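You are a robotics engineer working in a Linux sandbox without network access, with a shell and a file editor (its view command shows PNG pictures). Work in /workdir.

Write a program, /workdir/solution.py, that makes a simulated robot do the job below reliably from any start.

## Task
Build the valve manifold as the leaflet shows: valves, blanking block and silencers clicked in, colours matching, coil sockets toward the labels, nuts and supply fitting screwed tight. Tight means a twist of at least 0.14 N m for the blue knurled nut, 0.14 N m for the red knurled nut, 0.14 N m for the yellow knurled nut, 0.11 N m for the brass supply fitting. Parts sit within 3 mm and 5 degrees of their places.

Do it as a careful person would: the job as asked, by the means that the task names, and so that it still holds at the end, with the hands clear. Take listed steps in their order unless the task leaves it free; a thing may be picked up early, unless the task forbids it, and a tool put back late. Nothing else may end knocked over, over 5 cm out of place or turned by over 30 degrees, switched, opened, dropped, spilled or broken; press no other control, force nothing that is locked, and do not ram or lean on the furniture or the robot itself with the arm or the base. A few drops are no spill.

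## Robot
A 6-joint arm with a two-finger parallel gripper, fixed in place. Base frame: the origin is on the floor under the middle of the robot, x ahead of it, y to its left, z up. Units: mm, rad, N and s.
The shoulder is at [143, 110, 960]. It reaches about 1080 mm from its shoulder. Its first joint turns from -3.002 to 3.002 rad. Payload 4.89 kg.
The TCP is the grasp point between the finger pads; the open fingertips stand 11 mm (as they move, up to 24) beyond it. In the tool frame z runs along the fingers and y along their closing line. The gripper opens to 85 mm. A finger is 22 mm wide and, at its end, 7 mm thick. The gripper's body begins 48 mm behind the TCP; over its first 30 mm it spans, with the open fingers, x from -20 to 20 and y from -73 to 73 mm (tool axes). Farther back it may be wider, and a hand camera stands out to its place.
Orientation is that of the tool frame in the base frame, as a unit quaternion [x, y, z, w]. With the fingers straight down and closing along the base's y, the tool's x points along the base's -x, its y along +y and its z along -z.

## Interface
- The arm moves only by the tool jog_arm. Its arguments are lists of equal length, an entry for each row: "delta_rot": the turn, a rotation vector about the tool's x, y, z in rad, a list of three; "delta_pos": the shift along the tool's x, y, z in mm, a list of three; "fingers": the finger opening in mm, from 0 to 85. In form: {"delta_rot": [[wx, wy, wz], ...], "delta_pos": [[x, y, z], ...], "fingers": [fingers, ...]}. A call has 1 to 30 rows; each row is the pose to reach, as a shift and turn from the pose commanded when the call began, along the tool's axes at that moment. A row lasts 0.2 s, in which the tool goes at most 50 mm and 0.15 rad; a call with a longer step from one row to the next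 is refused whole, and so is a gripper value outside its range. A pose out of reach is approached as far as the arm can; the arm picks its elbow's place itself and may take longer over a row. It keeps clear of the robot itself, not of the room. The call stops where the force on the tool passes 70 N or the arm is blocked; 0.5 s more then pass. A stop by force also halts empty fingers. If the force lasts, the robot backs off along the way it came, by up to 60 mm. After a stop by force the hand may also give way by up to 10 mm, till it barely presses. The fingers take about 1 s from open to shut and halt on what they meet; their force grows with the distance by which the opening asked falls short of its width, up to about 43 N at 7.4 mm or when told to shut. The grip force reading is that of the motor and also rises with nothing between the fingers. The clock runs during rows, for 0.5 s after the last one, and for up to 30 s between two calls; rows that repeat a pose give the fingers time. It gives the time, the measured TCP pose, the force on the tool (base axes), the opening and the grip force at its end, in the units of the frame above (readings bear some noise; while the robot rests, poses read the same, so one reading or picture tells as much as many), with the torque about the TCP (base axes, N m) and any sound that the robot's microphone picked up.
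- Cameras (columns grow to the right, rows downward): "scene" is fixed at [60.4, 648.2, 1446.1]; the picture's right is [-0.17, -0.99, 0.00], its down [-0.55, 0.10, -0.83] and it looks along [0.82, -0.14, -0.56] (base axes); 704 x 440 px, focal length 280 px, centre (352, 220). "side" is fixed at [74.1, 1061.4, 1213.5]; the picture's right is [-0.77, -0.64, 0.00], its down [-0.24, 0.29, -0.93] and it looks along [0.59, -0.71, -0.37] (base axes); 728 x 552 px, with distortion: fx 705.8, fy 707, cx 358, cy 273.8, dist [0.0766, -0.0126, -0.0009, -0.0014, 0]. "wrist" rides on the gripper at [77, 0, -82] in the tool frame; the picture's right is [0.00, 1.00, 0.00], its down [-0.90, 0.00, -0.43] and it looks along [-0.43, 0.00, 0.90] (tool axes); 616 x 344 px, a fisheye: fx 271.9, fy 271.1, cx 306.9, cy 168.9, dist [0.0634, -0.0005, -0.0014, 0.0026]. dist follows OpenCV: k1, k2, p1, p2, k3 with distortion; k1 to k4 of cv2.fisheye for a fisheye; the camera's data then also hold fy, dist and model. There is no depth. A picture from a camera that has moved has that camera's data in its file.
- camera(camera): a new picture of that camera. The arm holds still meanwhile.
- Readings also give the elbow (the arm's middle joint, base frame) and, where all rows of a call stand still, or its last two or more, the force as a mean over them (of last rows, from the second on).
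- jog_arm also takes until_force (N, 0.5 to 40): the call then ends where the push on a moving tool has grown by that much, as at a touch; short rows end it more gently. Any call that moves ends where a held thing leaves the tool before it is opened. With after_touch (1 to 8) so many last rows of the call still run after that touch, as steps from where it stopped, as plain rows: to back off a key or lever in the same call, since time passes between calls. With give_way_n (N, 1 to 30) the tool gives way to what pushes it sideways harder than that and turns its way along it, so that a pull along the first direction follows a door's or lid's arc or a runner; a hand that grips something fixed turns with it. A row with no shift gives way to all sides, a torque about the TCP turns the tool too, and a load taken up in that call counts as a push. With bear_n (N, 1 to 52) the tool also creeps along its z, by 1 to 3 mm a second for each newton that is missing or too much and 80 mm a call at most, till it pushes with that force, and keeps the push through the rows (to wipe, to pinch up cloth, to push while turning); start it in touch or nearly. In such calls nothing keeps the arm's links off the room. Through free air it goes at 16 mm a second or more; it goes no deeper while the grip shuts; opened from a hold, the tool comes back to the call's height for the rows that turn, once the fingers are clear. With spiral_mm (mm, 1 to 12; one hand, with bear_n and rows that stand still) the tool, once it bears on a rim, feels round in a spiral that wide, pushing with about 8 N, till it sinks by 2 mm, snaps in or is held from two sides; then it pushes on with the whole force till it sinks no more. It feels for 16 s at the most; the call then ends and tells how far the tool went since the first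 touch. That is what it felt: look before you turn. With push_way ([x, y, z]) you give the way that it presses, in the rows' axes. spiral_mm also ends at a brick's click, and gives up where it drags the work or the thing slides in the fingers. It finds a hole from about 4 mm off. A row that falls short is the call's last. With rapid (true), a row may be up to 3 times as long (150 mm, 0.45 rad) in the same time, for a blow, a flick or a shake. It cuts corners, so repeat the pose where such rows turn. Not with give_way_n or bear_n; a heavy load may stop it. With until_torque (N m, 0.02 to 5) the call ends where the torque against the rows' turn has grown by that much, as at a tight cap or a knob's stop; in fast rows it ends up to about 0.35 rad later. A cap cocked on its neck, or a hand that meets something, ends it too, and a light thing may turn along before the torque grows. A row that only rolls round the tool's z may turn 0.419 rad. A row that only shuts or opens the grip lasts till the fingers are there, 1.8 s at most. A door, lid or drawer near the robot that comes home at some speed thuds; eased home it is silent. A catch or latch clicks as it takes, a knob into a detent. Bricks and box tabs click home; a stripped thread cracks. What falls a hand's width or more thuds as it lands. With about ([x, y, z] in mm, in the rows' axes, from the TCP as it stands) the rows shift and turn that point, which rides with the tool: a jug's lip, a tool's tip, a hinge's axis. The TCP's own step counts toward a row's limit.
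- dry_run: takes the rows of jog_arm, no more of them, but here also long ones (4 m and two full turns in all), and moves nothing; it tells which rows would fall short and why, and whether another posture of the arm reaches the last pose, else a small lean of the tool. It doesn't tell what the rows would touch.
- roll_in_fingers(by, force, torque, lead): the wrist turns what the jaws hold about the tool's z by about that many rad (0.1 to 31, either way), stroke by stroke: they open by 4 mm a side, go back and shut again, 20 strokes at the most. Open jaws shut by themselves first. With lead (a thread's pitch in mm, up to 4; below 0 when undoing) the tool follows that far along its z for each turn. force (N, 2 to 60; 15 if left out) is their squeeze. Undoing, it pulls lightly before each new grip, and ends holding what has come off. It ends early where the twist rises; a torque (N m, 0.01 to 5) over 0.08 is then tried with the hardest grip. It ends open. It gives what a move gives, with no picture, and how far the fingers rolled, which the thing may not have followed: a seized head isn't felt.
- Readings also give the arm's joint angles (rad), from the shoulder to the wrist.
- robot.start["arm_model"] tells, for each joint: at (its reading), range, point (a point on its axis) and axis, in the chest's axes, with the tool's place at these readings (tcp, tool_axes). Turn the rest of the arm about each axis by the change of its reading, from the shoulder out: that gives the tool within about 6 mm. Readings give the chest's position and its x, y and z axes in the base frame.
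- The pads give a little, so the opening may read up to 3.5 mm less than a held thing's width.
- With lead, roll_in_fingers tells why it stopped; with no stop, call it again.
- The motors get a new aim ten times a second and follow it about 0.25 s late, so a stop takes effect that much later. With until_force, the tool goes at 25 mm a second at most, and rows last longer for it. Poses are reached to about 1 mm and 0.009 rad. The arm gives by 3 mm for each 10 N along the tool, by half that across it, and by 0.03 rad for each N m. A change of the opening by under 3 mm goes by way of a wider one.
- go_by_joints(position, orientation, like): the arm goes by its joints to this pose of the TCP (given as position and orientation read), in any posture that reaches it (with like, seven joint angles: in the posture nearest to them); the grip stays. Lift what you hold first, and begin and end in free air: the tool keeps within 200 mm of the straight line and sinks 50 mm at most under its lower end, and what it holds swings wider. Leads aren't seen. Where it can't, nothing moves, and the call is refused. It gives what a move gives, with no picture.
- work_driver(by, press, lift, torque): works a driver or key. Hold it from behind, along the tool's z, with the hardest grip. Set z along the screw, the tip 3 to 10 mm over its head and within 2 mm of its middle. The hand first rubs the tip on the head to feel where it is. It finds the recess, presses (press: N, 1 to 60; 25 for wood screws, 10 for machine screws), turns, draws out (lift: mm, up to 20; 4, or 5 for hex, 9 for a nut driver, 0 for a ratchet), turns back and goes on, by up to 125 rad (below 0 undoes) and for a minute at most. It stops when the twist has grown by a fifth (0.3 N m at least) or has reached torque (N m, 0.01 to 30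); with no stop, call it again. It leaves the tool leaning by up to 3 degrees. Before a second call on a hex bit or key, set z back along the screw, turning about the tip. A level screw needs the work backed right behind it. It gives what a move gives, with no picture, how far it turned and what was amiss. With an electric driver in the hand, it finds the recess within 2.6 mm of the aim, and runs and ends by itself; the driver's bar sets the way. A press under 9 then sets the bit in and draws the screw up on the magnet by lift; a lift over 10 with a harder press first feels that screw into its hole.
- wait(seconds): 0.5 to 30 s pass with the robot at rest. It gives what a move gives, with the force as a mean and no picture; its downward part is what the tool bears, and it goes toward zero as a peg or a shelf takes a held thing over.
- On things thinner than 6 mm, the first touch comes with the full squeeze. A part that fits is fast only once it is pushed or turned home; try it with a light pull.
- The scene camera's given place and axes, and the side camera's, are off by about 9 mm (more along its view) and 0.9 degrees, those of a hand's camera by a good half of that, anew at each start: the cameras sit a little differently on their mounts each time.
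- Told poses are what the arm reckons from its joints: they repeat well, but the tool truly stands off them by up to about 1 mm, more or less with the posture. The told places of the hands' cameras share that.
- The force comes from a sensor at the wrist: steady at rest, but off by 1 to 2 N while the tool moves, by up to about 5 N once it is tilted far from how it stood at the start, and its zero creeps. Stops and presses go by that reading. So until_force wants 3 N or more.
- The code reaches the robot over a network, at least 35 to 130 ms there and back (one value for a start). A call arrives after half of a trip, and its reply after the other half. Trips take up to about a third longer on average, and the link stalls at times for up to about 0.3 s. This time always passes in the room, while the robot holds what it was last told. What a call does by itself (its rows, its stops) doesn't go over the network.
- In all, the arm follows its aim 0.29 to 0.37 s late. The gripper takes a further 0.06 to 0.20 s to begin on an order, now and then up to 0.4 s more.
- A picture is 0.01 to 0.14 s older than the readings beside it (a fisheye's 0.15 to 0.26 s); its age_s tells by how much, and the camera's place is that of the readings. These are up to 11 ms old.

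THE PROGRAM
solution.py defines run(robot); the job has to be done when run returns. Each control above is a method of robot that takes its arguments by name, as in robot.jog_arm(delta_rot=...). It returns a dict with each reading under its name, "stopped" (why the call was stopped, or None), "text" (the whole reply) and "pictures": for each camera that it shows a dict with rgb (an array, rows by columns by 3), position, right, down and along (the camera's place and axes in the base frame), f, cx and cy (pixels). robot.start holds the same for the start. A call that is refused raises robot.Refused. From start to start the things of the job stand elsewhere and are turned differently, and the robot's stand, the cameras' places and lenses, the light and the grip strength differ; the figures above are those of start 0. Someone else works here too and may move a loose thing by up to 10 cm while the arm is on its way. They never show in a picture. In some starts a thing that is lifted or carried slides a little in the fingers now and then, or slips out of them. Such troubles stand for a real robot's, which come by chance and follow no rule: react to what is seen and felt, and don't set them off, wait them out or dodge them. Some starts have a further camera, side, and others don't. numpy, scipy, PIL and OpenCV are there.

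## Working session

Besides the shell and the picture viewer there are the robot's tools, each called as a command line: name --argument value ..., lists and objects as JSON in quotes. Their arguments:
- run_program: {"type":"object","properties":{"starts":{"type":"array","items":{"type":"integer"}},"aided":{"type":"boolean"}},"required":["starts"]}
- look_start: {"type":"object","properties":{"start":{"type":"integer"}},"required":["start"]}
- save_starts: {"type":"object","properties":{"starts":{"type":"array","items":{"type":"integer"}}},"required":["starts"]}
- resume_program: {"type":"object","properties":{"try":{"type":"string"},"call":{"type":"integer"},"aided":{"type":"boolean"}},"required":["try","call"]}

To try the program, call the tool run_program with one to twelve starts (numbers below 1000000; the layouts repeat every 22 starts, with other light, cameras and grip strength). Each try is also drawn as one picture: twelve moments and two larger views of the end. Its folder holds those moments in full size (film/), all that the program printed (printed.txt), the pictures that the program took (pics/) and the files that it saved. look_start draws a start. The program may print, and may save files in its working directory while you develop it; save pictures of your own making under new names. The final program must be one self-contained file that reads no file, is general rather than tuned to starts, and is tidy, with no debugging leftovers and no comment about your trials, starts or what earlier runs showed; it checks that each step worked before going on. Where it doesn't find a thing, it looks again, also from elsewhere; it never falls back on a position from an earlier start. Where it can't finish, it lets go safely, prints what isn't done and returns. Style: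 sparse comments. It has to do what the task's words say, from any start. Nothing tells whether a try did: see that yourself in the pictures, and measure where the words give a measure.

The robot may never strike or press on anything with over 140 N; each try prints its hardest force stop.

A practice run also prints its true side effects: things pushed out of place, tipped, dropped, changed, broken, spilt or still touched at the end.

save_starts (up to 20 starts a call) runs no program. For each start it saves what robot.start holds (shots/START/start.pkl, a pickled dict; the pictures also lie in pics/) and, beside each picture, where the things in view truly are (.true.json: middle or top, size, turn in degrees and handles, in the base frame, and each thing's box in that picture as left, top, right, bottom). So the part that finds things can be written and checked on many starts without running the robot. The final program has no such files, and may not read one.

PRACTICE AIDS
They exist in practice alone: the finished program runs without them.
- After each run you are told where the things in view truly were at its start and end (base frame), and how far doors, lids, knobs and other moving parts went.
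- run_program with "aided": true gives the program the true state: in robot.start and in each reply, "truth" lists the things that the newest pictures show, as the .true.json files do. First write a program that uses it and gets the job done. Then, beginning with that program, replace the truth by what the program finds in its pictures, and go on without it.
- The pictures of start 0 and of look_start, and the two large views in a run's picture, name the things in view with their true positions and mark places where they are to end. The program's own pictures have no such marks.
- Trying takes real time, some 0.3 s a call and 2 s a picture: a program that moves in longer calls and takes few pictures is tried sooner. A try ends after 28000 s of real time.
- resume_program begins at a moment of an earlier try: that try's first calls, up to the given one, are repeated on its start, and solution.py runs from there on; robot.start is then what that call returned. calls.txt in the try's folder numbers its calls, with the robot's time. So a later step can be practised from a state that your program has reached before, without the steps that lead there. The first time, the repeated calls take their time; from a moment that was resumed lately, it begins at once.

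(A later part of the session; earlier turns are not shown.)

View /tmp/m.png

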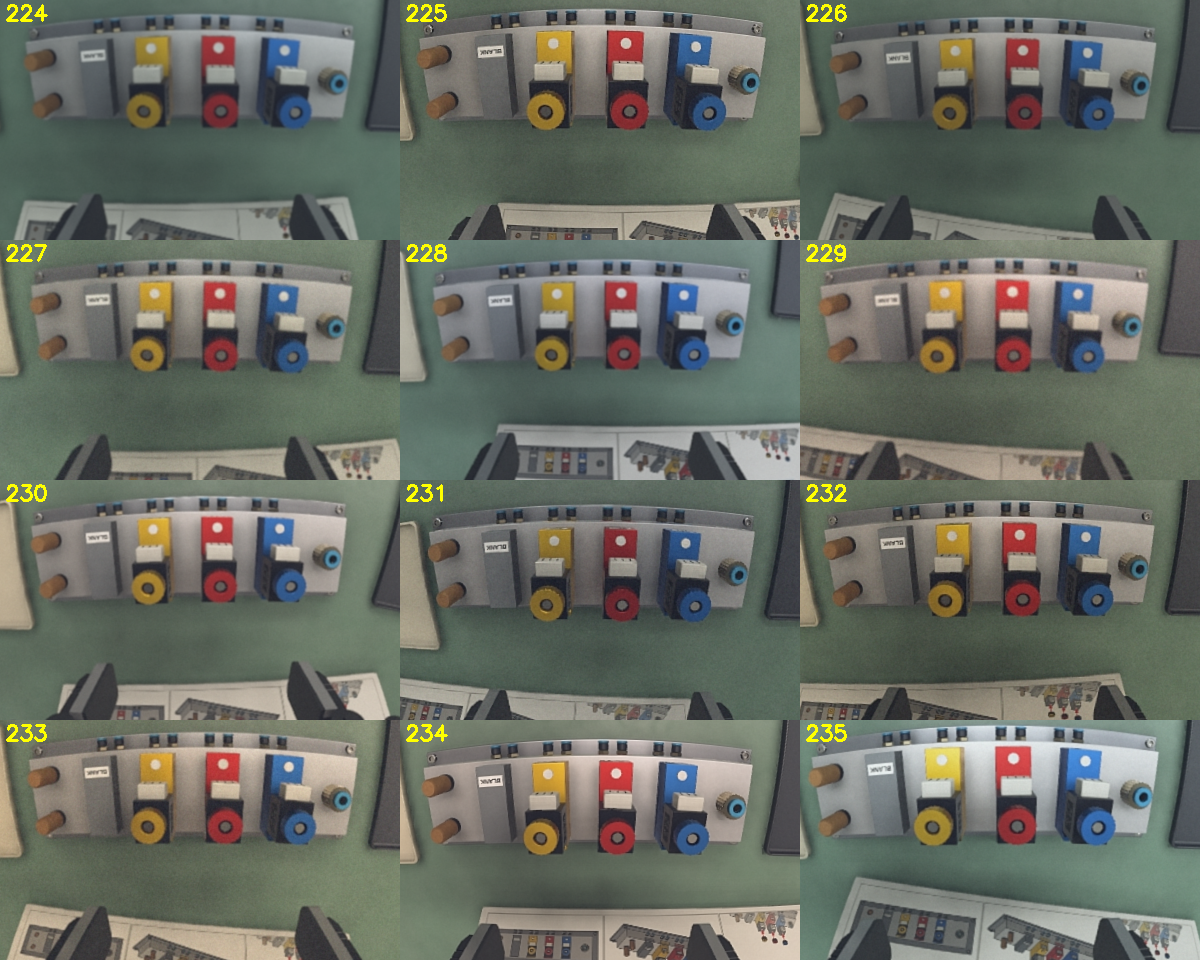

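run_program --starts '[236,237,238,239,240,241,242,243,244,245]'

```text
start 236: the program ran to its end; ended at 1675 s after 460 calls; force stops 0; side effects: none; picture: runs/051_start236/film.png
truly, at the start (base frame, mm): black solenoid coil middle [635.0, -39.0, 754.0], turned 32.0 degrees; black solenoid coil middle [992.0, -199.0, 754.0], turned 116.0 degrees; black solenoid coil middle [880.0, -87.0, 758.0], turned 177.0 degrees; blue air valve middle [653.0, 289.0, 772.0], turned 20.0 degrees; blue knurled nut middle [923.0, 84.0, 746.0], turned 136.0 degrees; red air valve middle [914.0, 230.0, 775.0], turned -28.0 degrees; red knurled nut middle [642.0, 207.0, 746.0], turned -122.0 degrees; yellow air valve middle [634.0, 539.0, 772.0], turned -26.0 degrees; yellow knurled nut middle [720.0, 219.0, 746.0], turned 16.0 degrees; grey blanking block middle [644.0, 416.0, 749.0], turned 162.0 degrees; bronze silencer middle [671.0, 153.0, 761.0], turned 121.0 degrees; bronze silencer middle [729.0, 143.0, 761.0], turned -139.0 degrees; brass supply fitting middle [885.0, -150.0, 758.0], turned 124.0 degrees
truly, at the end (base frame, mm): black solenoid coil middle [852.0, 209.0, 816.0], turned -89.0 degrees; black solenoid coil middle [852.0, 161.0, 816.0], turned -92.0 degrees; black solenoid coil middle [852.0, 257.0, 816.0], turned -90.0 degrees; blue air valve middle [845.0, 257.0, 808.0], turned -90.0 degrees; blue knurled nut middle [857.0, 257.0, 836.0], turned 134.0 degrees; red air valve middle [845.0, 209.0, 808.0], turned -89.0 degrees; red knurled nut middle [857.0, 209.0, 836.0], turned -150.0 degrees; yellow air valve middle [845.0, 161.0, 808.0], turned -91.0 degrees; yellow knurled nut middle [857.0, 161.0, 836.0],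 turned -6.0 degrees; grey blanking block middle [845.0, 113.0, 785.0], turned -90.0 degrees; bronze silencer middle [825.0, 63.0, 785.0], turned 120.0 degrees; bronze silencer middle [865.0, 63.0, 785.0], turned -144.0 degrees; brass supply fitting middle [845.0, 309.0, 783.0], turned 164.0 degrees; leaflet middle [1073.0, 76.0, 873.0], turned -84.0 degrees; cream coil tray middle [851.0, -109.0, 745.0], turned -82.0 degrees; white fitting block middle [705.0, -55.0, 749.0], turned -90.0 degrees
The manifold is built.

start 237: the program ran to its end; ended at 1564 s after 417 calls; force stops 0; side effects: none; picture: runs/051_start237/film.png
truly, at the start (base frame, mm): black solenoid coil middle [620.0, -211.0, 754.0], turned -86.0 degrees; black solenoid coil middle [444.0, 164.0, 754.0], turned 79.0 degrees; black solenoid coil middle [650.0, 1.0, 758.0], turned 35.0 degrees; blue air valve middle [511.0, 329.0, 772.0], turned -76.0 degrees; blue knurled nut middle [482.0, 246.0, 746.0], turned 86.0 degrees; red air valve middle [451.0, 494.0, 772.0], turned -75.0 degrees; red knurled nut middle [433.0, -2.0, 746.0], turned -84.0 degrees; yellow air valve middle [442.0, 393.0, 772.0], turned -102.0 degrees; yellow knurled nut middle [447.0, -95.0, 746.0], turned 70.0 degrees; grey blanking block middle [610.0, 549.0, 753.0], turned 111.0 degrees; bronze silencer middle [848.0, -181.0, 761.0], turned -85.0 degrees; bronze silencer middle [451.0, 84.0, 761.0], turned -154.0 degrees; brass supply fitting middle [771.0, 50.0, 754.0], turned -134.0 degrees; white fitting block middle [505.0, -5.0, 749.0], turned -90.0 degrees; cream coil tray middle [640.0, -55.0, 745.0], turned -90.0 degrees; leaflet middle [840.0, 350.0, 873.0], turned -86.0 degrees
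truly, at the end (base frame, mm): black solenoid coil middle [652.0, 259.0, 816.0], turned -91.0 degrees; black solenoid coil middle [652.0, 211.0, 816.0], turned -88.0 degrees; black solenoid coil middle [652.0, 307.0, 816.0], turned -91.0 degrees; blue air valve middle [645.0, 307.0, 808.0], turned -90.0 degrees; blue knurled nut middle [657.0, 307.0, 836.0], turned 64.0 degrees; red air valve middle [645.0, 259.0, 808.0], turned -91.0 degrees; red knurled nut middle [657.0, 259.0, 836.0], turned -99.0 degrees; yellow air valve middle [645.0, 211.0, 808.0], turned -89.0 degrees; yellow knurled nut middle [657.0, 211.0, 836.0], turned 79.0 degrees; grey blanking block middle [645.0, 163.0, 785.0], turned -90.0 degrees; bronze silencer middle [665.0, 113.0, 785.0], turned -79.0 degrees; bronze silencer middle [625.0, 113.0, 785.0], turned -153.0 degrees; brass supply fitting middle [645.0, 359.0, 783.0], turned -117.0 degrees; leaflet middle [840.0, 350.0, 873.0], turned -86.0 degrees; cream coil tray middle [640.0, -55.0, 745.0], turned -90.0 degrees; white fitting block middle [505.0, -5.0, 749.0], turned -90.0 degrees
The manifold is built.

start 238: the program ran to its end; ended at 1921 s after 531 calls; force stops 0; side effects: none; picture: runs/051_start238/film.png
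truly, at the start (base frame, mm): black solenoid coil middle [559.0, -48.0, 754.0], turned 168.0 degrees; black solenoid coil middle [377.0, -286.0, 754.0], turned 21.0 degrees; black solenoid coil middle [572.0, -469.0, 754.0], turned -177.0 degrees; blue air valve middle [671.0, 138.0, 772.0], turned -10.0 degrees; blue knurled nut middle [816.0, -151.0, 746.0], turned 66.0 degrees; red air valve middle [1056.0, -79.0, 772.0], turned -119.0 degrees; red knurled nut middle [421.0, -428.0, 746.0], turned -86.0 degrees; yellow air valve middle [630.0, 21.0, 772.0], turned 9.0 degrees; yellow knurled nut middle [349.0, -377.0, 746.0], turned -157.0 degrees; grey blanking block middle [780.0, 230.0, 749.0], turned -117.0 degrees; bronze silencer middle [450.0, -100.0, 761.0], turned 2.0 degrees; bronze silencer middle [506.0, -356.0, 765.0], turned 29.0 degrees; brass supply fitting middle [730.0, -214.0, 751.0], turned 70.0 degrees
truly, at the end (base frame, mm): black solenoid coil middle [784.0, -67.0, 816.0], turned -136.0 degrees; black solenoid coil middle [716.0, -135.0, 816.0], turned -135.0 degrees; black solenoid coil middle [750.0, -102.0, 816.0], turned -136.0 degrees; blue air valve middle [779.0, -62.0, 808.0], turned -136.0 degrees; blue knurled nut middle [788.0, -71.0, 836.0], turned 41.0 degrees; red air valve middle [745.0, -96.0, 808.0], turned -136.0 degrees; red knurled nut middle [754.0, -105.0, 836.0], turned -57.0 degrees; yellow air valve middle [711.0, -130.0, 808.0], turned -134.0 degrees; yellow knurled nut middle [720.0, -139.0, 836.0], turned -121.0 degrees; grey blanking block middle [677.0, -164.0, 785.0], turned -135.0 degrees; bronze silencer middle [628.0, -185.0, 785.0], turned 27.0 degrees; bronze silencer middle [656.0, -214.0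, 785.0], turned 54.0 degrees; brass supply fitting middle [816.0, -25.0, 783.0], turned 45.0 degrees; leaflet middle [894.0, -294.0, 873.0], turned -127.0 degrees; cream coil tray middle [535.0, -309.0, 745.0], turned -129.0 degrees; white fitting block middle [460.0, -184.0, 749.0], turned -135.0 degrees
Trying again: the part slipped out of the fingers.
Trying again: the part slipped out of the fingers.
Trying again: the part slipped out of the fingers.
The manifold is built.

start 239: the program ran to its end; ended at 2271 s after 572 calls; force stops 0; side effects: none; picture: runs/051_start239/film.png
truly, at the start (base frame, mm): black solenoid coil middle [303.0, -494.0, 754.0], turned -120.0 degrees; black solenoid coil middle [485.0, -210.0, 754.0], turned -74.0 degrees; black solenoid coil middle [301.0, -401.0, 754.0], turned -133.0 degrees; blue air valve middle [857.0, 104.0, 772.0], turned 68.0 degrees; blue knurled nut middle [439.0, -673.0, 746.0], turned -46.0 degrees; red air valve middle [1020.0, -8.0, 772.0], turned -94.0 degrees; red knurled nut middle [770.0, -291.0, 750.0], turned 160.0 degrees; yellow air valve middle [547.0, -177.0, 772.0], turned -145.0 degrees; yellow knurled nut middle [614.0, -214.0, 746.0], turned -65.0 degrees; grey blanking block middle [831.0, -268.0, 749.0], turned -137.0 degrees; bronze silencer middle [579.0, -254.0, 761.0], turned 171.0 degrees; bronze silencer middle [653.0, -190.0, 761.0], turned -158.0 degrees; brass supply fitting middle [399.0, -274.0, 754.0], turned 126.0 degrees; white fitting block middle [424.0, -360.0, 749.0], turned -135.0 degrees
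truly, at the end (base frame, mm): black solenoid coil middle [681.0, -311.0, 816.0], turned -135.0 degrees; black solenoid coil middle [749.0, -243.0, 816.0], turned -135.0 degrees; black solenoid coil middle [715.0, -277.0, 816.0], turned -135.0 degrees; blue air valve middle [744.0, -239.0, 808.0], turned -134.0 degrees; blue knurled nut middle [753.0, -247.0, 836.0], turned -34.0 degrees; red air valve middle [710.0, -273.0, 808.0], turned -135.0 degrees; red knurled nut middle [719.0, -281.0, 836.0], turned 62.0 degrees; yellow air valve middle [676.0, -307.0, 808.0], turned -134.0 degrees; yellow knurled nut middle [685.0, -315.0, 836.0], turned -91.0 degrees; grey blanking block middle [642.0, -341.0, 785.0], turned -135.0 degrees; bronze silencer middle [621.0, -390.0, 785.0], turned 160.0 degrees; bronze silencer middle [593.0, -362.0, 785.0], turned -169.0 degrees; brass supply fitting middle [781.0, -202.0, 783.0], turned 156.0 degrees; leaflet middle [918.0, -450.0, 873.0], turned -123.0 degrees; cream coil tray middle [485.0, -491.0, 745.0], turned -135.0 degrees; white fitting block middle [424.0, -360.0, 749.0], turned -135.0 degrees
Trying again: the part slipped out of the fingers.
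Trying again: the coil for the yellow valve is not where it was.
Trying again: the part slipped out of the fingers.
Trying again: the part slipped out of the fingers.
The manifold is built.

start 240: the program ran to its end; ended at 1586 s after 433 calls; force stops 0; side effects: none; picture: runs/051_start240/film.png
truly, at the start (base frame, mm): black solenoid coil middle [728.0, 403.0, 754.0], turned -38.0 degrees; black solenoid coil middle [543.0, 278.0, 754.0], turned 127.0 degrees; black solenoid coil middle [787.0, -69.0, 754.0], turned -78.0 degrees; blue air valve middle [450.0, 374.0, 772.0], turned 3.0 degrees; blue knurled nut middle [497.0, 204.0, 746.0], turned 104.0 degrees; red air valve middle [556.0, 559.0, 776.0], turned 111.0 degrees; red knurled nut middle [444.0, 43.0, 746.0], turned 97.0 degrees; yellow air valve middle [530.0, 701.0, 772.0], turned -111.0 degrees; yellow knurled nut middle [494.0, 338.0, 746.0], turned 26.0 degrees; grey blanking block middle [441.0, 537.0, 749.0], turned 90.0 degrees; bronze silencer middle [570.0, -107.0, 761.0], turned 166.0 degrees; bronze silencer middle [516.0, 166.0, 761.0], turned 77.0 degrees; brass supply fitting middle [693.0, 304.0, 760.0], turned 126.0 degrees; white fitting block middle [505.0, 45.0, 749.0], turned -90.0 degrees; black valve tray middle [600.0, 565.0, 745.0], turned -90.0 degrees
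truly, at the end (base frame, mm): black solenoid coil middle [652.0, 357.0, 816.0], turned -91.0 degrees; black solenoid coil middle [652.0, 261.0, 816.0], turned -89.0 degrees; black solenoid coil middle [652.0, 310.0, 816.0], turned -89.0 degrees; blue air valve middle [645.0, 357.0, 808.0], turned -90.0 degrees; blue knurled nut middle [657.0, 357.0, 836.0], turned 91.0 degrees; red air valve middle [645.0, 309.0, 808.0], turned -89.0 degrees; red knurled nut middle [657.0, 309.0, 836.0], turned 111.0 degrees; yellow air valve middle [645.0, 261.0, 808.0], turned -89.0 degrees; yellow knurled nut middle [657.0, 261.0, 836.0], turned -16.0 degrees; grey blanking block middle [645.0, 213.0, 785.0], turned -90.0 degrees; bronze silencer middle [625.0, 163.0, 785.0], turned -169.0 degrees; bronze silencer middle [665.0, 163.0, 785.0], turned 72.0 degrees; brass supply fitting middle [645.0, 409.0, 783.0], turned 163.0 degrees; leaflet middle [901.0, 323.0, 873.0], turned -97.0 degrees; cream coil tray middle [640.0, -5.0, 745.0], turned -90.0 degrees; white fitting block middle [505.0, 45.0, 749.0], turned -90.0 degrees
The manifold is built.

start 241: the program ran to its end; ended at 1587 s after 428 calls; force stops 0; side effects: none; picture: runs/051_start241/film.png
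truly, at the start (base frame, mm): black solenoid coil middle [521.0, 326.0, 754.0], turned -71.0 degrees; black solenoid coil middle [643.0, 19.0, 758.0], turned -17.0 degrees; black solenoid coil middle [427.0, -72.0, 754.0], turned -95.0 degrees; blue air valve middle [786.0, 660.0, 772.0], turned -5.0 degrees; blue knurled nut middle [434.0, 76.0, 746.0], turned -82.0 degrees; red air valve middle [457.0, 446.0, 772.0], turned -178.0 degrees; red knurled nut middle [551.0, 82.0, 746.0], turned 113.0 degrees; yellow air valve middle [482.0, 227.0, 772.0], turned 156.0 degrees; yellow knurled nut middle [824.0, -21.0, 746.0], turned 172.0 degrees; grey blanking block middle [436.0, 532.0, 749.0], turned 64.0 degrees; bronze silencer middle [759.0, 70.0, 761.0], turned 85.0 degrees; bronze silencer middle [668.0, -146.0, 761.0], turned 146.0 degrees; brass supply fitting middle [488.0, 162.0, 754.0], turned 71.0 degrees; white fitting block middle [505.0, 45.0, 749.0], turned -90.0 degrees; cream coil tray middle [640.0, -5.0, 745.0], turned -90.0 degrees
truly, at the end (base frame, mm): black solenoid coil middle [652.0, 309.0, 816.0], turned -90.0 degrees; black solenoid coil middle [652.0, 357.0, 816.0], turned -91.0 degrees; black solenoid coil middle [652.0, 261.0, 816.0], turned -91.0 degrees; blue air valve middle [645.0, 357.0, 808.0], turned -91.0 degrees; blue knurled nut middle [657.0, 357.0, 836.0], turned -76.0 degrees; red air valve middle [645.0, 309.0, 808.0], turned -90.0 degrees; red knurled nut middle [657.0, 309.0, 836.0], turned 116.0 degrees; yellow air valve middle [645.0, 261.0, 808.0], turned -91.0 degrees; yellow knurled nut middle [657.0, 261.0, 836.0], turned 167.0 degrees; grey blanking block middle [645.0, 213.0, 785.0], turned -90.0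 degrees; bronze silencer middle [665.0, 163.0, 785.0], turned 84.0 degrees; bronze silencer middle [625.0, 163.0, 785.0], turned 172.0 degrees; brass supply fitting middle [645.0, 409.0, 783.0], turned 132.0 degrees; leaflet middle [917.0, 311.0, 873.0], turned -81.0 degrees; cream coil tray middle [640.0, -5.0, 745.0], turned -90.0 degrees; white fitting block middle [505.0, 45.0, 749.0], turned -90.0 degrees
The manifold is built.

start 242: the program ran to its end; ended at 2140 s after 621 calls; force stops 0; side effects: none; picture: runs/051_start242/film.png
truly, at the start (base frame, mm): black solenoid coil middle [534.0, 353.0, 754.0], turned 130.0 degrees; black solenoid coil middle [487.0, 65.0, 754.0], turned 133.0 degrees; black solenoid coil middle [537.0, 246.0, 754.0], turned 55.0 degrees; blue air valve middle [774.0, 331.0, 775.0], turned -49.0 degrees; blue knurled nut middle [557.0, -76.0, 746.0], turned -44.0 degrees; red air valve middle [637.0, 762.0, 772.0], turned -15.0 degrees; red knurled nut middle [889.0, 26.0, 746.0], turned 107.0 degrees; yellow air valve middle [482.0, 528.0, 772.0], turned 135.0 degrees; yellow knurled nut middle [477.0, 348.0, 746.0], turned -41.0 degrees; grey blanking block middle [529.0, 424.0, 749.0], turned 93.0 degrees; bronze silencer middle [609.0, 120.0, 761.0], turned 2.0 degrees; bronze silencer middle [519.0, -123.0, 761.0], turned 69.0 degrees; brass supply fitting middle [571.0, 299.0, 754.0], turned -106.0 degrees; white fitting block middle [555.0, 95.0, 749.0], turned -90.0 degrees; cream coil tray middle [690.0, 45.0, 745.0], turned -90.0 degrees
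truly, at the end (base frame, mm): black solenoid coil middle [702.0, 407.0, 816.0], turned -89.0 degrees; black solenoid coil middle [702.0, 311.0, 816.0], turned -91.0 degrees; black solenoid coil middle [702.0, 359.0, 816.0], turned -91.0 degrees; blue air valve middle [695.0, 407.0, 808.0], turned -89.0 degrees; blue knurled nut middle [707.0, 407.0, 836.0], turned -22.0 degrees; red air valve middle [695.0, 359.0, 808.0], turned -90.0 degrees; red knurled nut middle [707.0, 359.0, 836.0], turned 121.0 degrees; yellow air valve middle [695.0, 311.0, 808.0], turned -91.0 degrees; yellow knurled nut middle [707.0, 311.0, 836.0], turned -143.0 degrees; grey blanking block middle [695.0, 263.0, 785.0], turned -90.0 degrees; bronze silencer middle [715.0, 213.0, 785.0], turned -1.0 degrees; bronze silencer middle [675.0, 213.0, 785.0], turned 100.0 degrees; brass supply fitting middle [695.0, 459.0, 783.0], turned -88.0 degrees; leaflet middle [956.0, 326.0, 873.0], turned -97.0 degrees; cream coil tray middle [690.0, 45.0, 745.0], turned -90.0 degrees; white fitting block middle [555.0, 95.0, 749.0], turned -90.0 degrees
Trying again: the part slipped out of the fingers.
Trying again: the part slipped out of the fingers.
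Trying again: the part slipped out of the fingers.
Trying again: the coil for the blue valve is not where it was.
Trying again: the part slipped out of the fingers.
Trying again: the part slipped out of the fingers.
The manifold is built.

start 243: the program ran to its end; ended at 1600 s after 438 calls; force stops 0; side effects: none; picture: runs/051_start243/film.png
truly, at the start (base frame, mm): black solenoid coil middle [567.0, -108.0, 754.0], turned -159.0 degrees; black solenoid coil middle [531.0, -42.0, 754.0], turned -147.0 degrees; black solenoid coil middle [883.0, -108.0, 754.0], turned 117.0 degrees; blue air valve middle [548.0, 518.0, 772.0], turned 137.0 degrees; blue knurled nut middle [838.0, 409.0, 746.0], turned -133.0 degrees; red air valve middle [643.0, 295.0, 772.0], turned -79.0 degrees; red knurled nut middle [836.0, 311.0, 746.0], turned -45.0 degrees; yellow air valve middle [636.0, 466.0, 772.0], turned -48.0 degrees; yellow knurled nut middle [573.0, 225.0, 746.0], turned 112.0 degrees; grey blanking block middle [719.0, 688.0, 753.0], turned -106.0 degrees; bronze silencer middle [884.0, 51.0, 761.0], turned -169.0 degrees; bronze silencer middle [531.0, 182.0, 761.0], turned -30.0 degrees; brass supply fitting middle [538.0, 438.0, 754.0], turned -127.0 degrees
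truly, at the end (base frame, mm): black solenoid coil middle [752.0, 360.0, 816.0], turned -89.0 degrees; black solenoid coil middle [752.0, 312.0, 816.0], turned -89.0 degrees; black solenoid coil middle [752.0, 407.0, 816.0], turned -90.0 degrees; blue air valve middle [745.0, 407.0, 808.0], turned -90.0 degrees; blue knurled nut middle [757.0, 407.0, 836.0], turned -152.0 degrees; red air valve middle [745.0, 359.0, 808.0], turned -89.0 degrees; red knurled nut middle [757.0, 359.0, 836.0], turned -56.0 degrees; yellow air valve middle [745.0, 311.0, 808.0], turned -89.0 degrees; yellow knurled nut middle [757.0, 311.0, 836.0], turned 111.0 degrees; grey blanking block middle [745.0, 263.0, 785.0], turned -90.0 degrees; bronze silencer middle [765.0, 213.0, 785.0], turned -170.0 degrees; bronze silencer middle [725.0, 213.0, 785.0], turned -30.0 degrees; brass supply fitting middle [745.0, 459.0, 783.0], turned -129.0 degrees; leaflet middle [996.0, 304.0, 873.0], turned -86.0 degrees; cream coil tray middle [740.0, 45.0, 745.0], turned -90.0 degrees; white fitting block middle [605.0, 95.0, 749.0], turned -90.0 degrees
Trying again: the blanking block is not where it was.
The manifold is built.

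start 244: the program ran to its end; ended at 2096 s after 501 calls; force stops 0; side effects: none; picture: runs/051_start244/film.png
truly, at the start (base frame, mm): black solenoid coil middle [898.0, -77.0, 754.0], turned -145.0 degrees; black solenoid coil middle [632.0, -2.0, 758.0], turned -111.0 degrees; black solenoid coil middle [793.0, 169.0, 754.0], turned 175.0 degrees; blue air valve middle [644.0, 550.0, 776.0], turned 3.0 degrees; blue knurled nut middle [888.0, -157.0, 746.0], turned 70.0 degrees; red air valve middle [568.0, 367.0, 772.0], turned -39.0 degrees; red knurled nut middle [582.0, -178.0, 746.0], turned 83.0 degrees; yellow air valve middle [558.0, 275.0, 772.0], turned -32.0 degrees; yellow knurled nut middle [549.0, 139.0, 746.0], turned -167.0 degrees; grey blanking block middle [772.0, 480.0, 749.0], turned 132.0 degrees; bronze silencer middle [605.0, 70.0, 761.0], turned -48.0 degrees; bronze silencer middle [701.0, 15.0, 765.0], turned -121.0 degrees; brass supply fitting middle [794.0, -2.0, 751.0], turned 90.0 degrees; white fitting block middle [555.0, -5.0, 749.0], turned -90.0 degrees; cream coil tray middle [690.0, -55.0, 745.0], turned -90.0 degrees; leaflet middle [965.0, 186.0, 873.0], turned -86.0 degrees
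truly, at the end (base frame, mm): black solenoid coil middle [702.0, 211.0, 816.0], turned -92.0 degrees; black solenoid coil middle [702.0, 259.0, 816.0], turned -92.0 degrees; black solenoid coil middle [702.0, 307.0, 816.0], turned -90.0 degrees; blue air valve middle [695.0, 307.0, 808.0], turned -91.0 degrees; blue knurled nut middle [707.0, 307.0, 836.0], turned 90.0 degrees; red air valve middle [695.0, 259.0, 808.0], turned -91.0 degrees; red knurled nut middle [707.0, 259.0, 836.0], turned 87.0 degrees; yellow air valve middle [695.0, 211.0, 808.0], turned -91.0 degrees; yellow knurled nut middle [707.0, 211.0, 836.0], turned 175.0 degrees; grey blanking block middle [695.0, 163.0, 785.0], turned -90.0 degrees; bronze silencer middle [675.0, 113.0, 785.0], turned -48.0 degrees; bronze silencer middle [715.0, 113.0, 785.0], turned -115.0 degrees; brass supply fitting middle [695.0, 359.0, 783.0], turned -118.0 degrees; leaflet middle [965.0, 186.0, 873.0], turned -86.0 degrees; cream coil tray middle [690.0, -55.0, 745.0], turned -90.0 degrees; white fitting block middle [555.0, -5.0, 749.0], turned -90.0 degrees
Trying again: the blanking block is not where it was.
The manifold is built.

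start 245: the program ran to its end; ended at 1646 s after 438 calls; force stops 0; side effects: none; picture: runs/051_start245/film.png
truly, at the start (base frame, mm): black solenoid coil middle [503.0, 264.0, 754.0], turned 58.0 degrees; black solenoid coil middle [506.0, -127.0, 754.0], turned 118.0 degrees; black solenoid coil middle [487.0, -60.0, 754.0], turned 97.0 degrees; blue air valve middle [521.0, 401.0, 772.0], turned -128.0 degrees; blue knurled nut middle [775.0, -147.0, 746.0], turned -156.0 degrees; red air valve middle [624.0, 564.0, 776.0], turned -129.0 degrees; red knurled nut middle [717.0, -147.0, 746.0], turned -21.0 degrees; yellow air valve middle [771.0, 260.0, 775.0], turned -132.0 degrees; yellow knurled nut middle [572.0, 235.0, 746.0], turned 127.0 degrees; grey blanking block middle [783.0, 361.0, 749.0], turned 22.0 degrees; bronze silencer middle [471.0, 112.0, 761.0], turned -38.0 degrees; bronze silencer middle [504.0, 210.0, 761.0], turned -74.0 degrees; brass supply fitting middle [571.0, -99.0, 754.0], turned -7.0 degrees; white fitting block middle [555.0, 45.0, 749.0], turned -90.0 degrees
truly, at the end (base frame, mm): black solenoid coil middle [702.0, 357.0, 816.0], turned -91.0 degrees; black solenoid coil middle [702.0, 309.0, 816.0], turned -91.0 degrees; black solenoid coil middle [702.0, 261.0, 816.0], turned -90.0 degrees; blue air valve middle [695.0, 357.0, 808.0], turned -91.0 degrees; blue knurled nut middle [707.0, 357.0, 836.0], turned -143.0 degrees; red air valve middle [695.0, 309.0, 808.0], turned -91.0 degrees; red knurled nut middle [707.0, 309.0, 836.0], turned 17.0 degrees; yellow air valve middle [695.0, 261.0, 808.0], turned -90.0 degrees; yellow knurled nut middle [707.0, 261.0, 836.0],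 turned 88.0 degrees; grey blanking block middle [695.0, 213.0, 785.0], turned -90.0 degrees; bronze silencer middle [675.0, 163.0, 785.0], turned -39.0 degrees; bronze silencer middle [715.0, 163.0, 785.0], turned -88.0 degrees; brass supply fitting middle [695.0, 409.0, 783.0], turned 56.0 degrees; leaflet middle [959.0, 201.0, 873.0], turned -85.0 degrees; cream coil tray middle [690.0, -5.0, 745.0], turned -90.0 degrees; white fitting block middle [555.0, 45.0, 749.0], turned -90.0 degrees
The manifold is built.
```

```bash
cd /workdir && cmp solution.py exp/final_v3.py && cmp solution.py runs/051_start245/solution.py && echo same; for k in "slipped" "not where it was"; do echo "$k: $(cat runs/05[01]_start*/printed.txt | grep -c "$k") in $(grep -l "$k" runs/05[01]_start*/printed.txt | wc -l) tries"; done; cat runs/05[01]_start*/printed.txt | sed 's/the .* is not where/X is not where/' | sort | uniq -c; grep -n "open(\|pickle\|truth" solution.py; python - <<'E'
import glob,cv2,numpy as np
ims=[]
for s in range(236,246):
    fs=sorted(glob.glob(f'runs/051_start{s}/pics/*wrist.png'),key=lambda f:int(f.split('/')[-1].split('_')[0]))
    im=cv2.imread(fs[-2])[20:200,108:508].copy(); cv2.putText(im,str(s),(5,20),0,0.7,(0,255,255),2); ims.append(im)
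ims+=[0*ims[0]]*2
cv2.imwrite('/tmp/m.png',np.vstack([np.hstack(ims[i:i+3]) for i in range(0,12,3)]))
E
```

```text
same
slipped: 20 in 8 tries
not where it was: 6 in 6 tries
     22 The manifold is built.
      6 Trying again: X is not where it was.
     20 Trying again: the part slipped out of the fingers.
```

View /tmp/m.png

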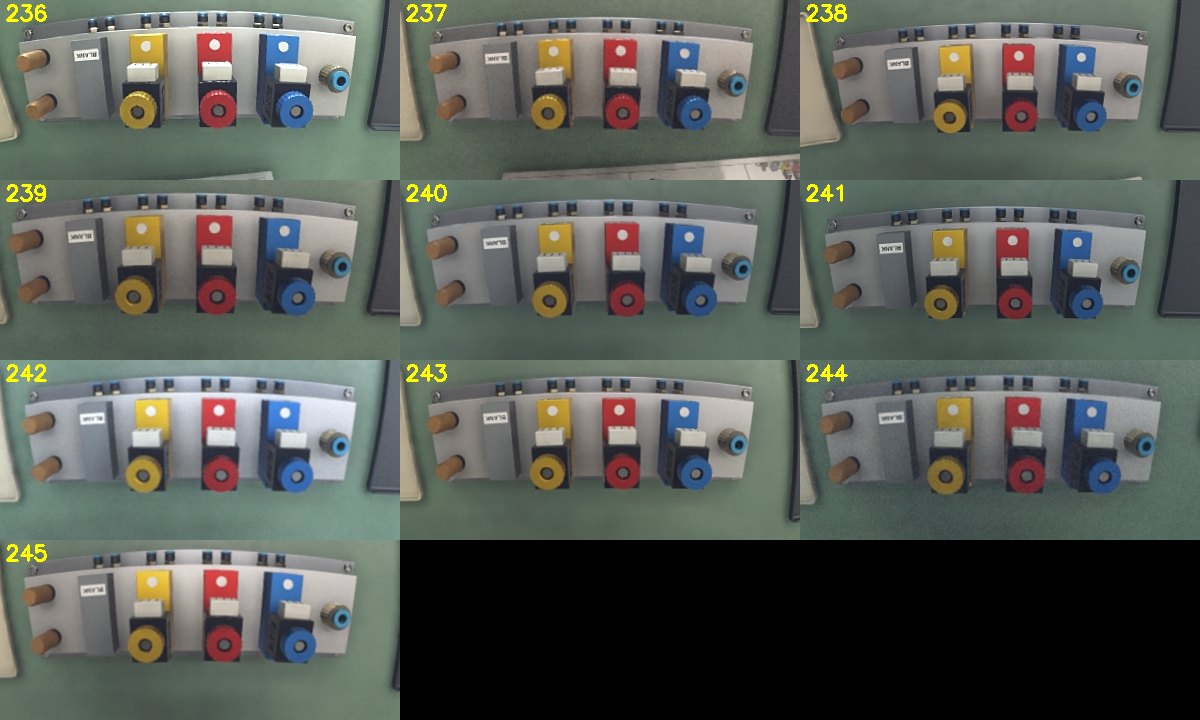

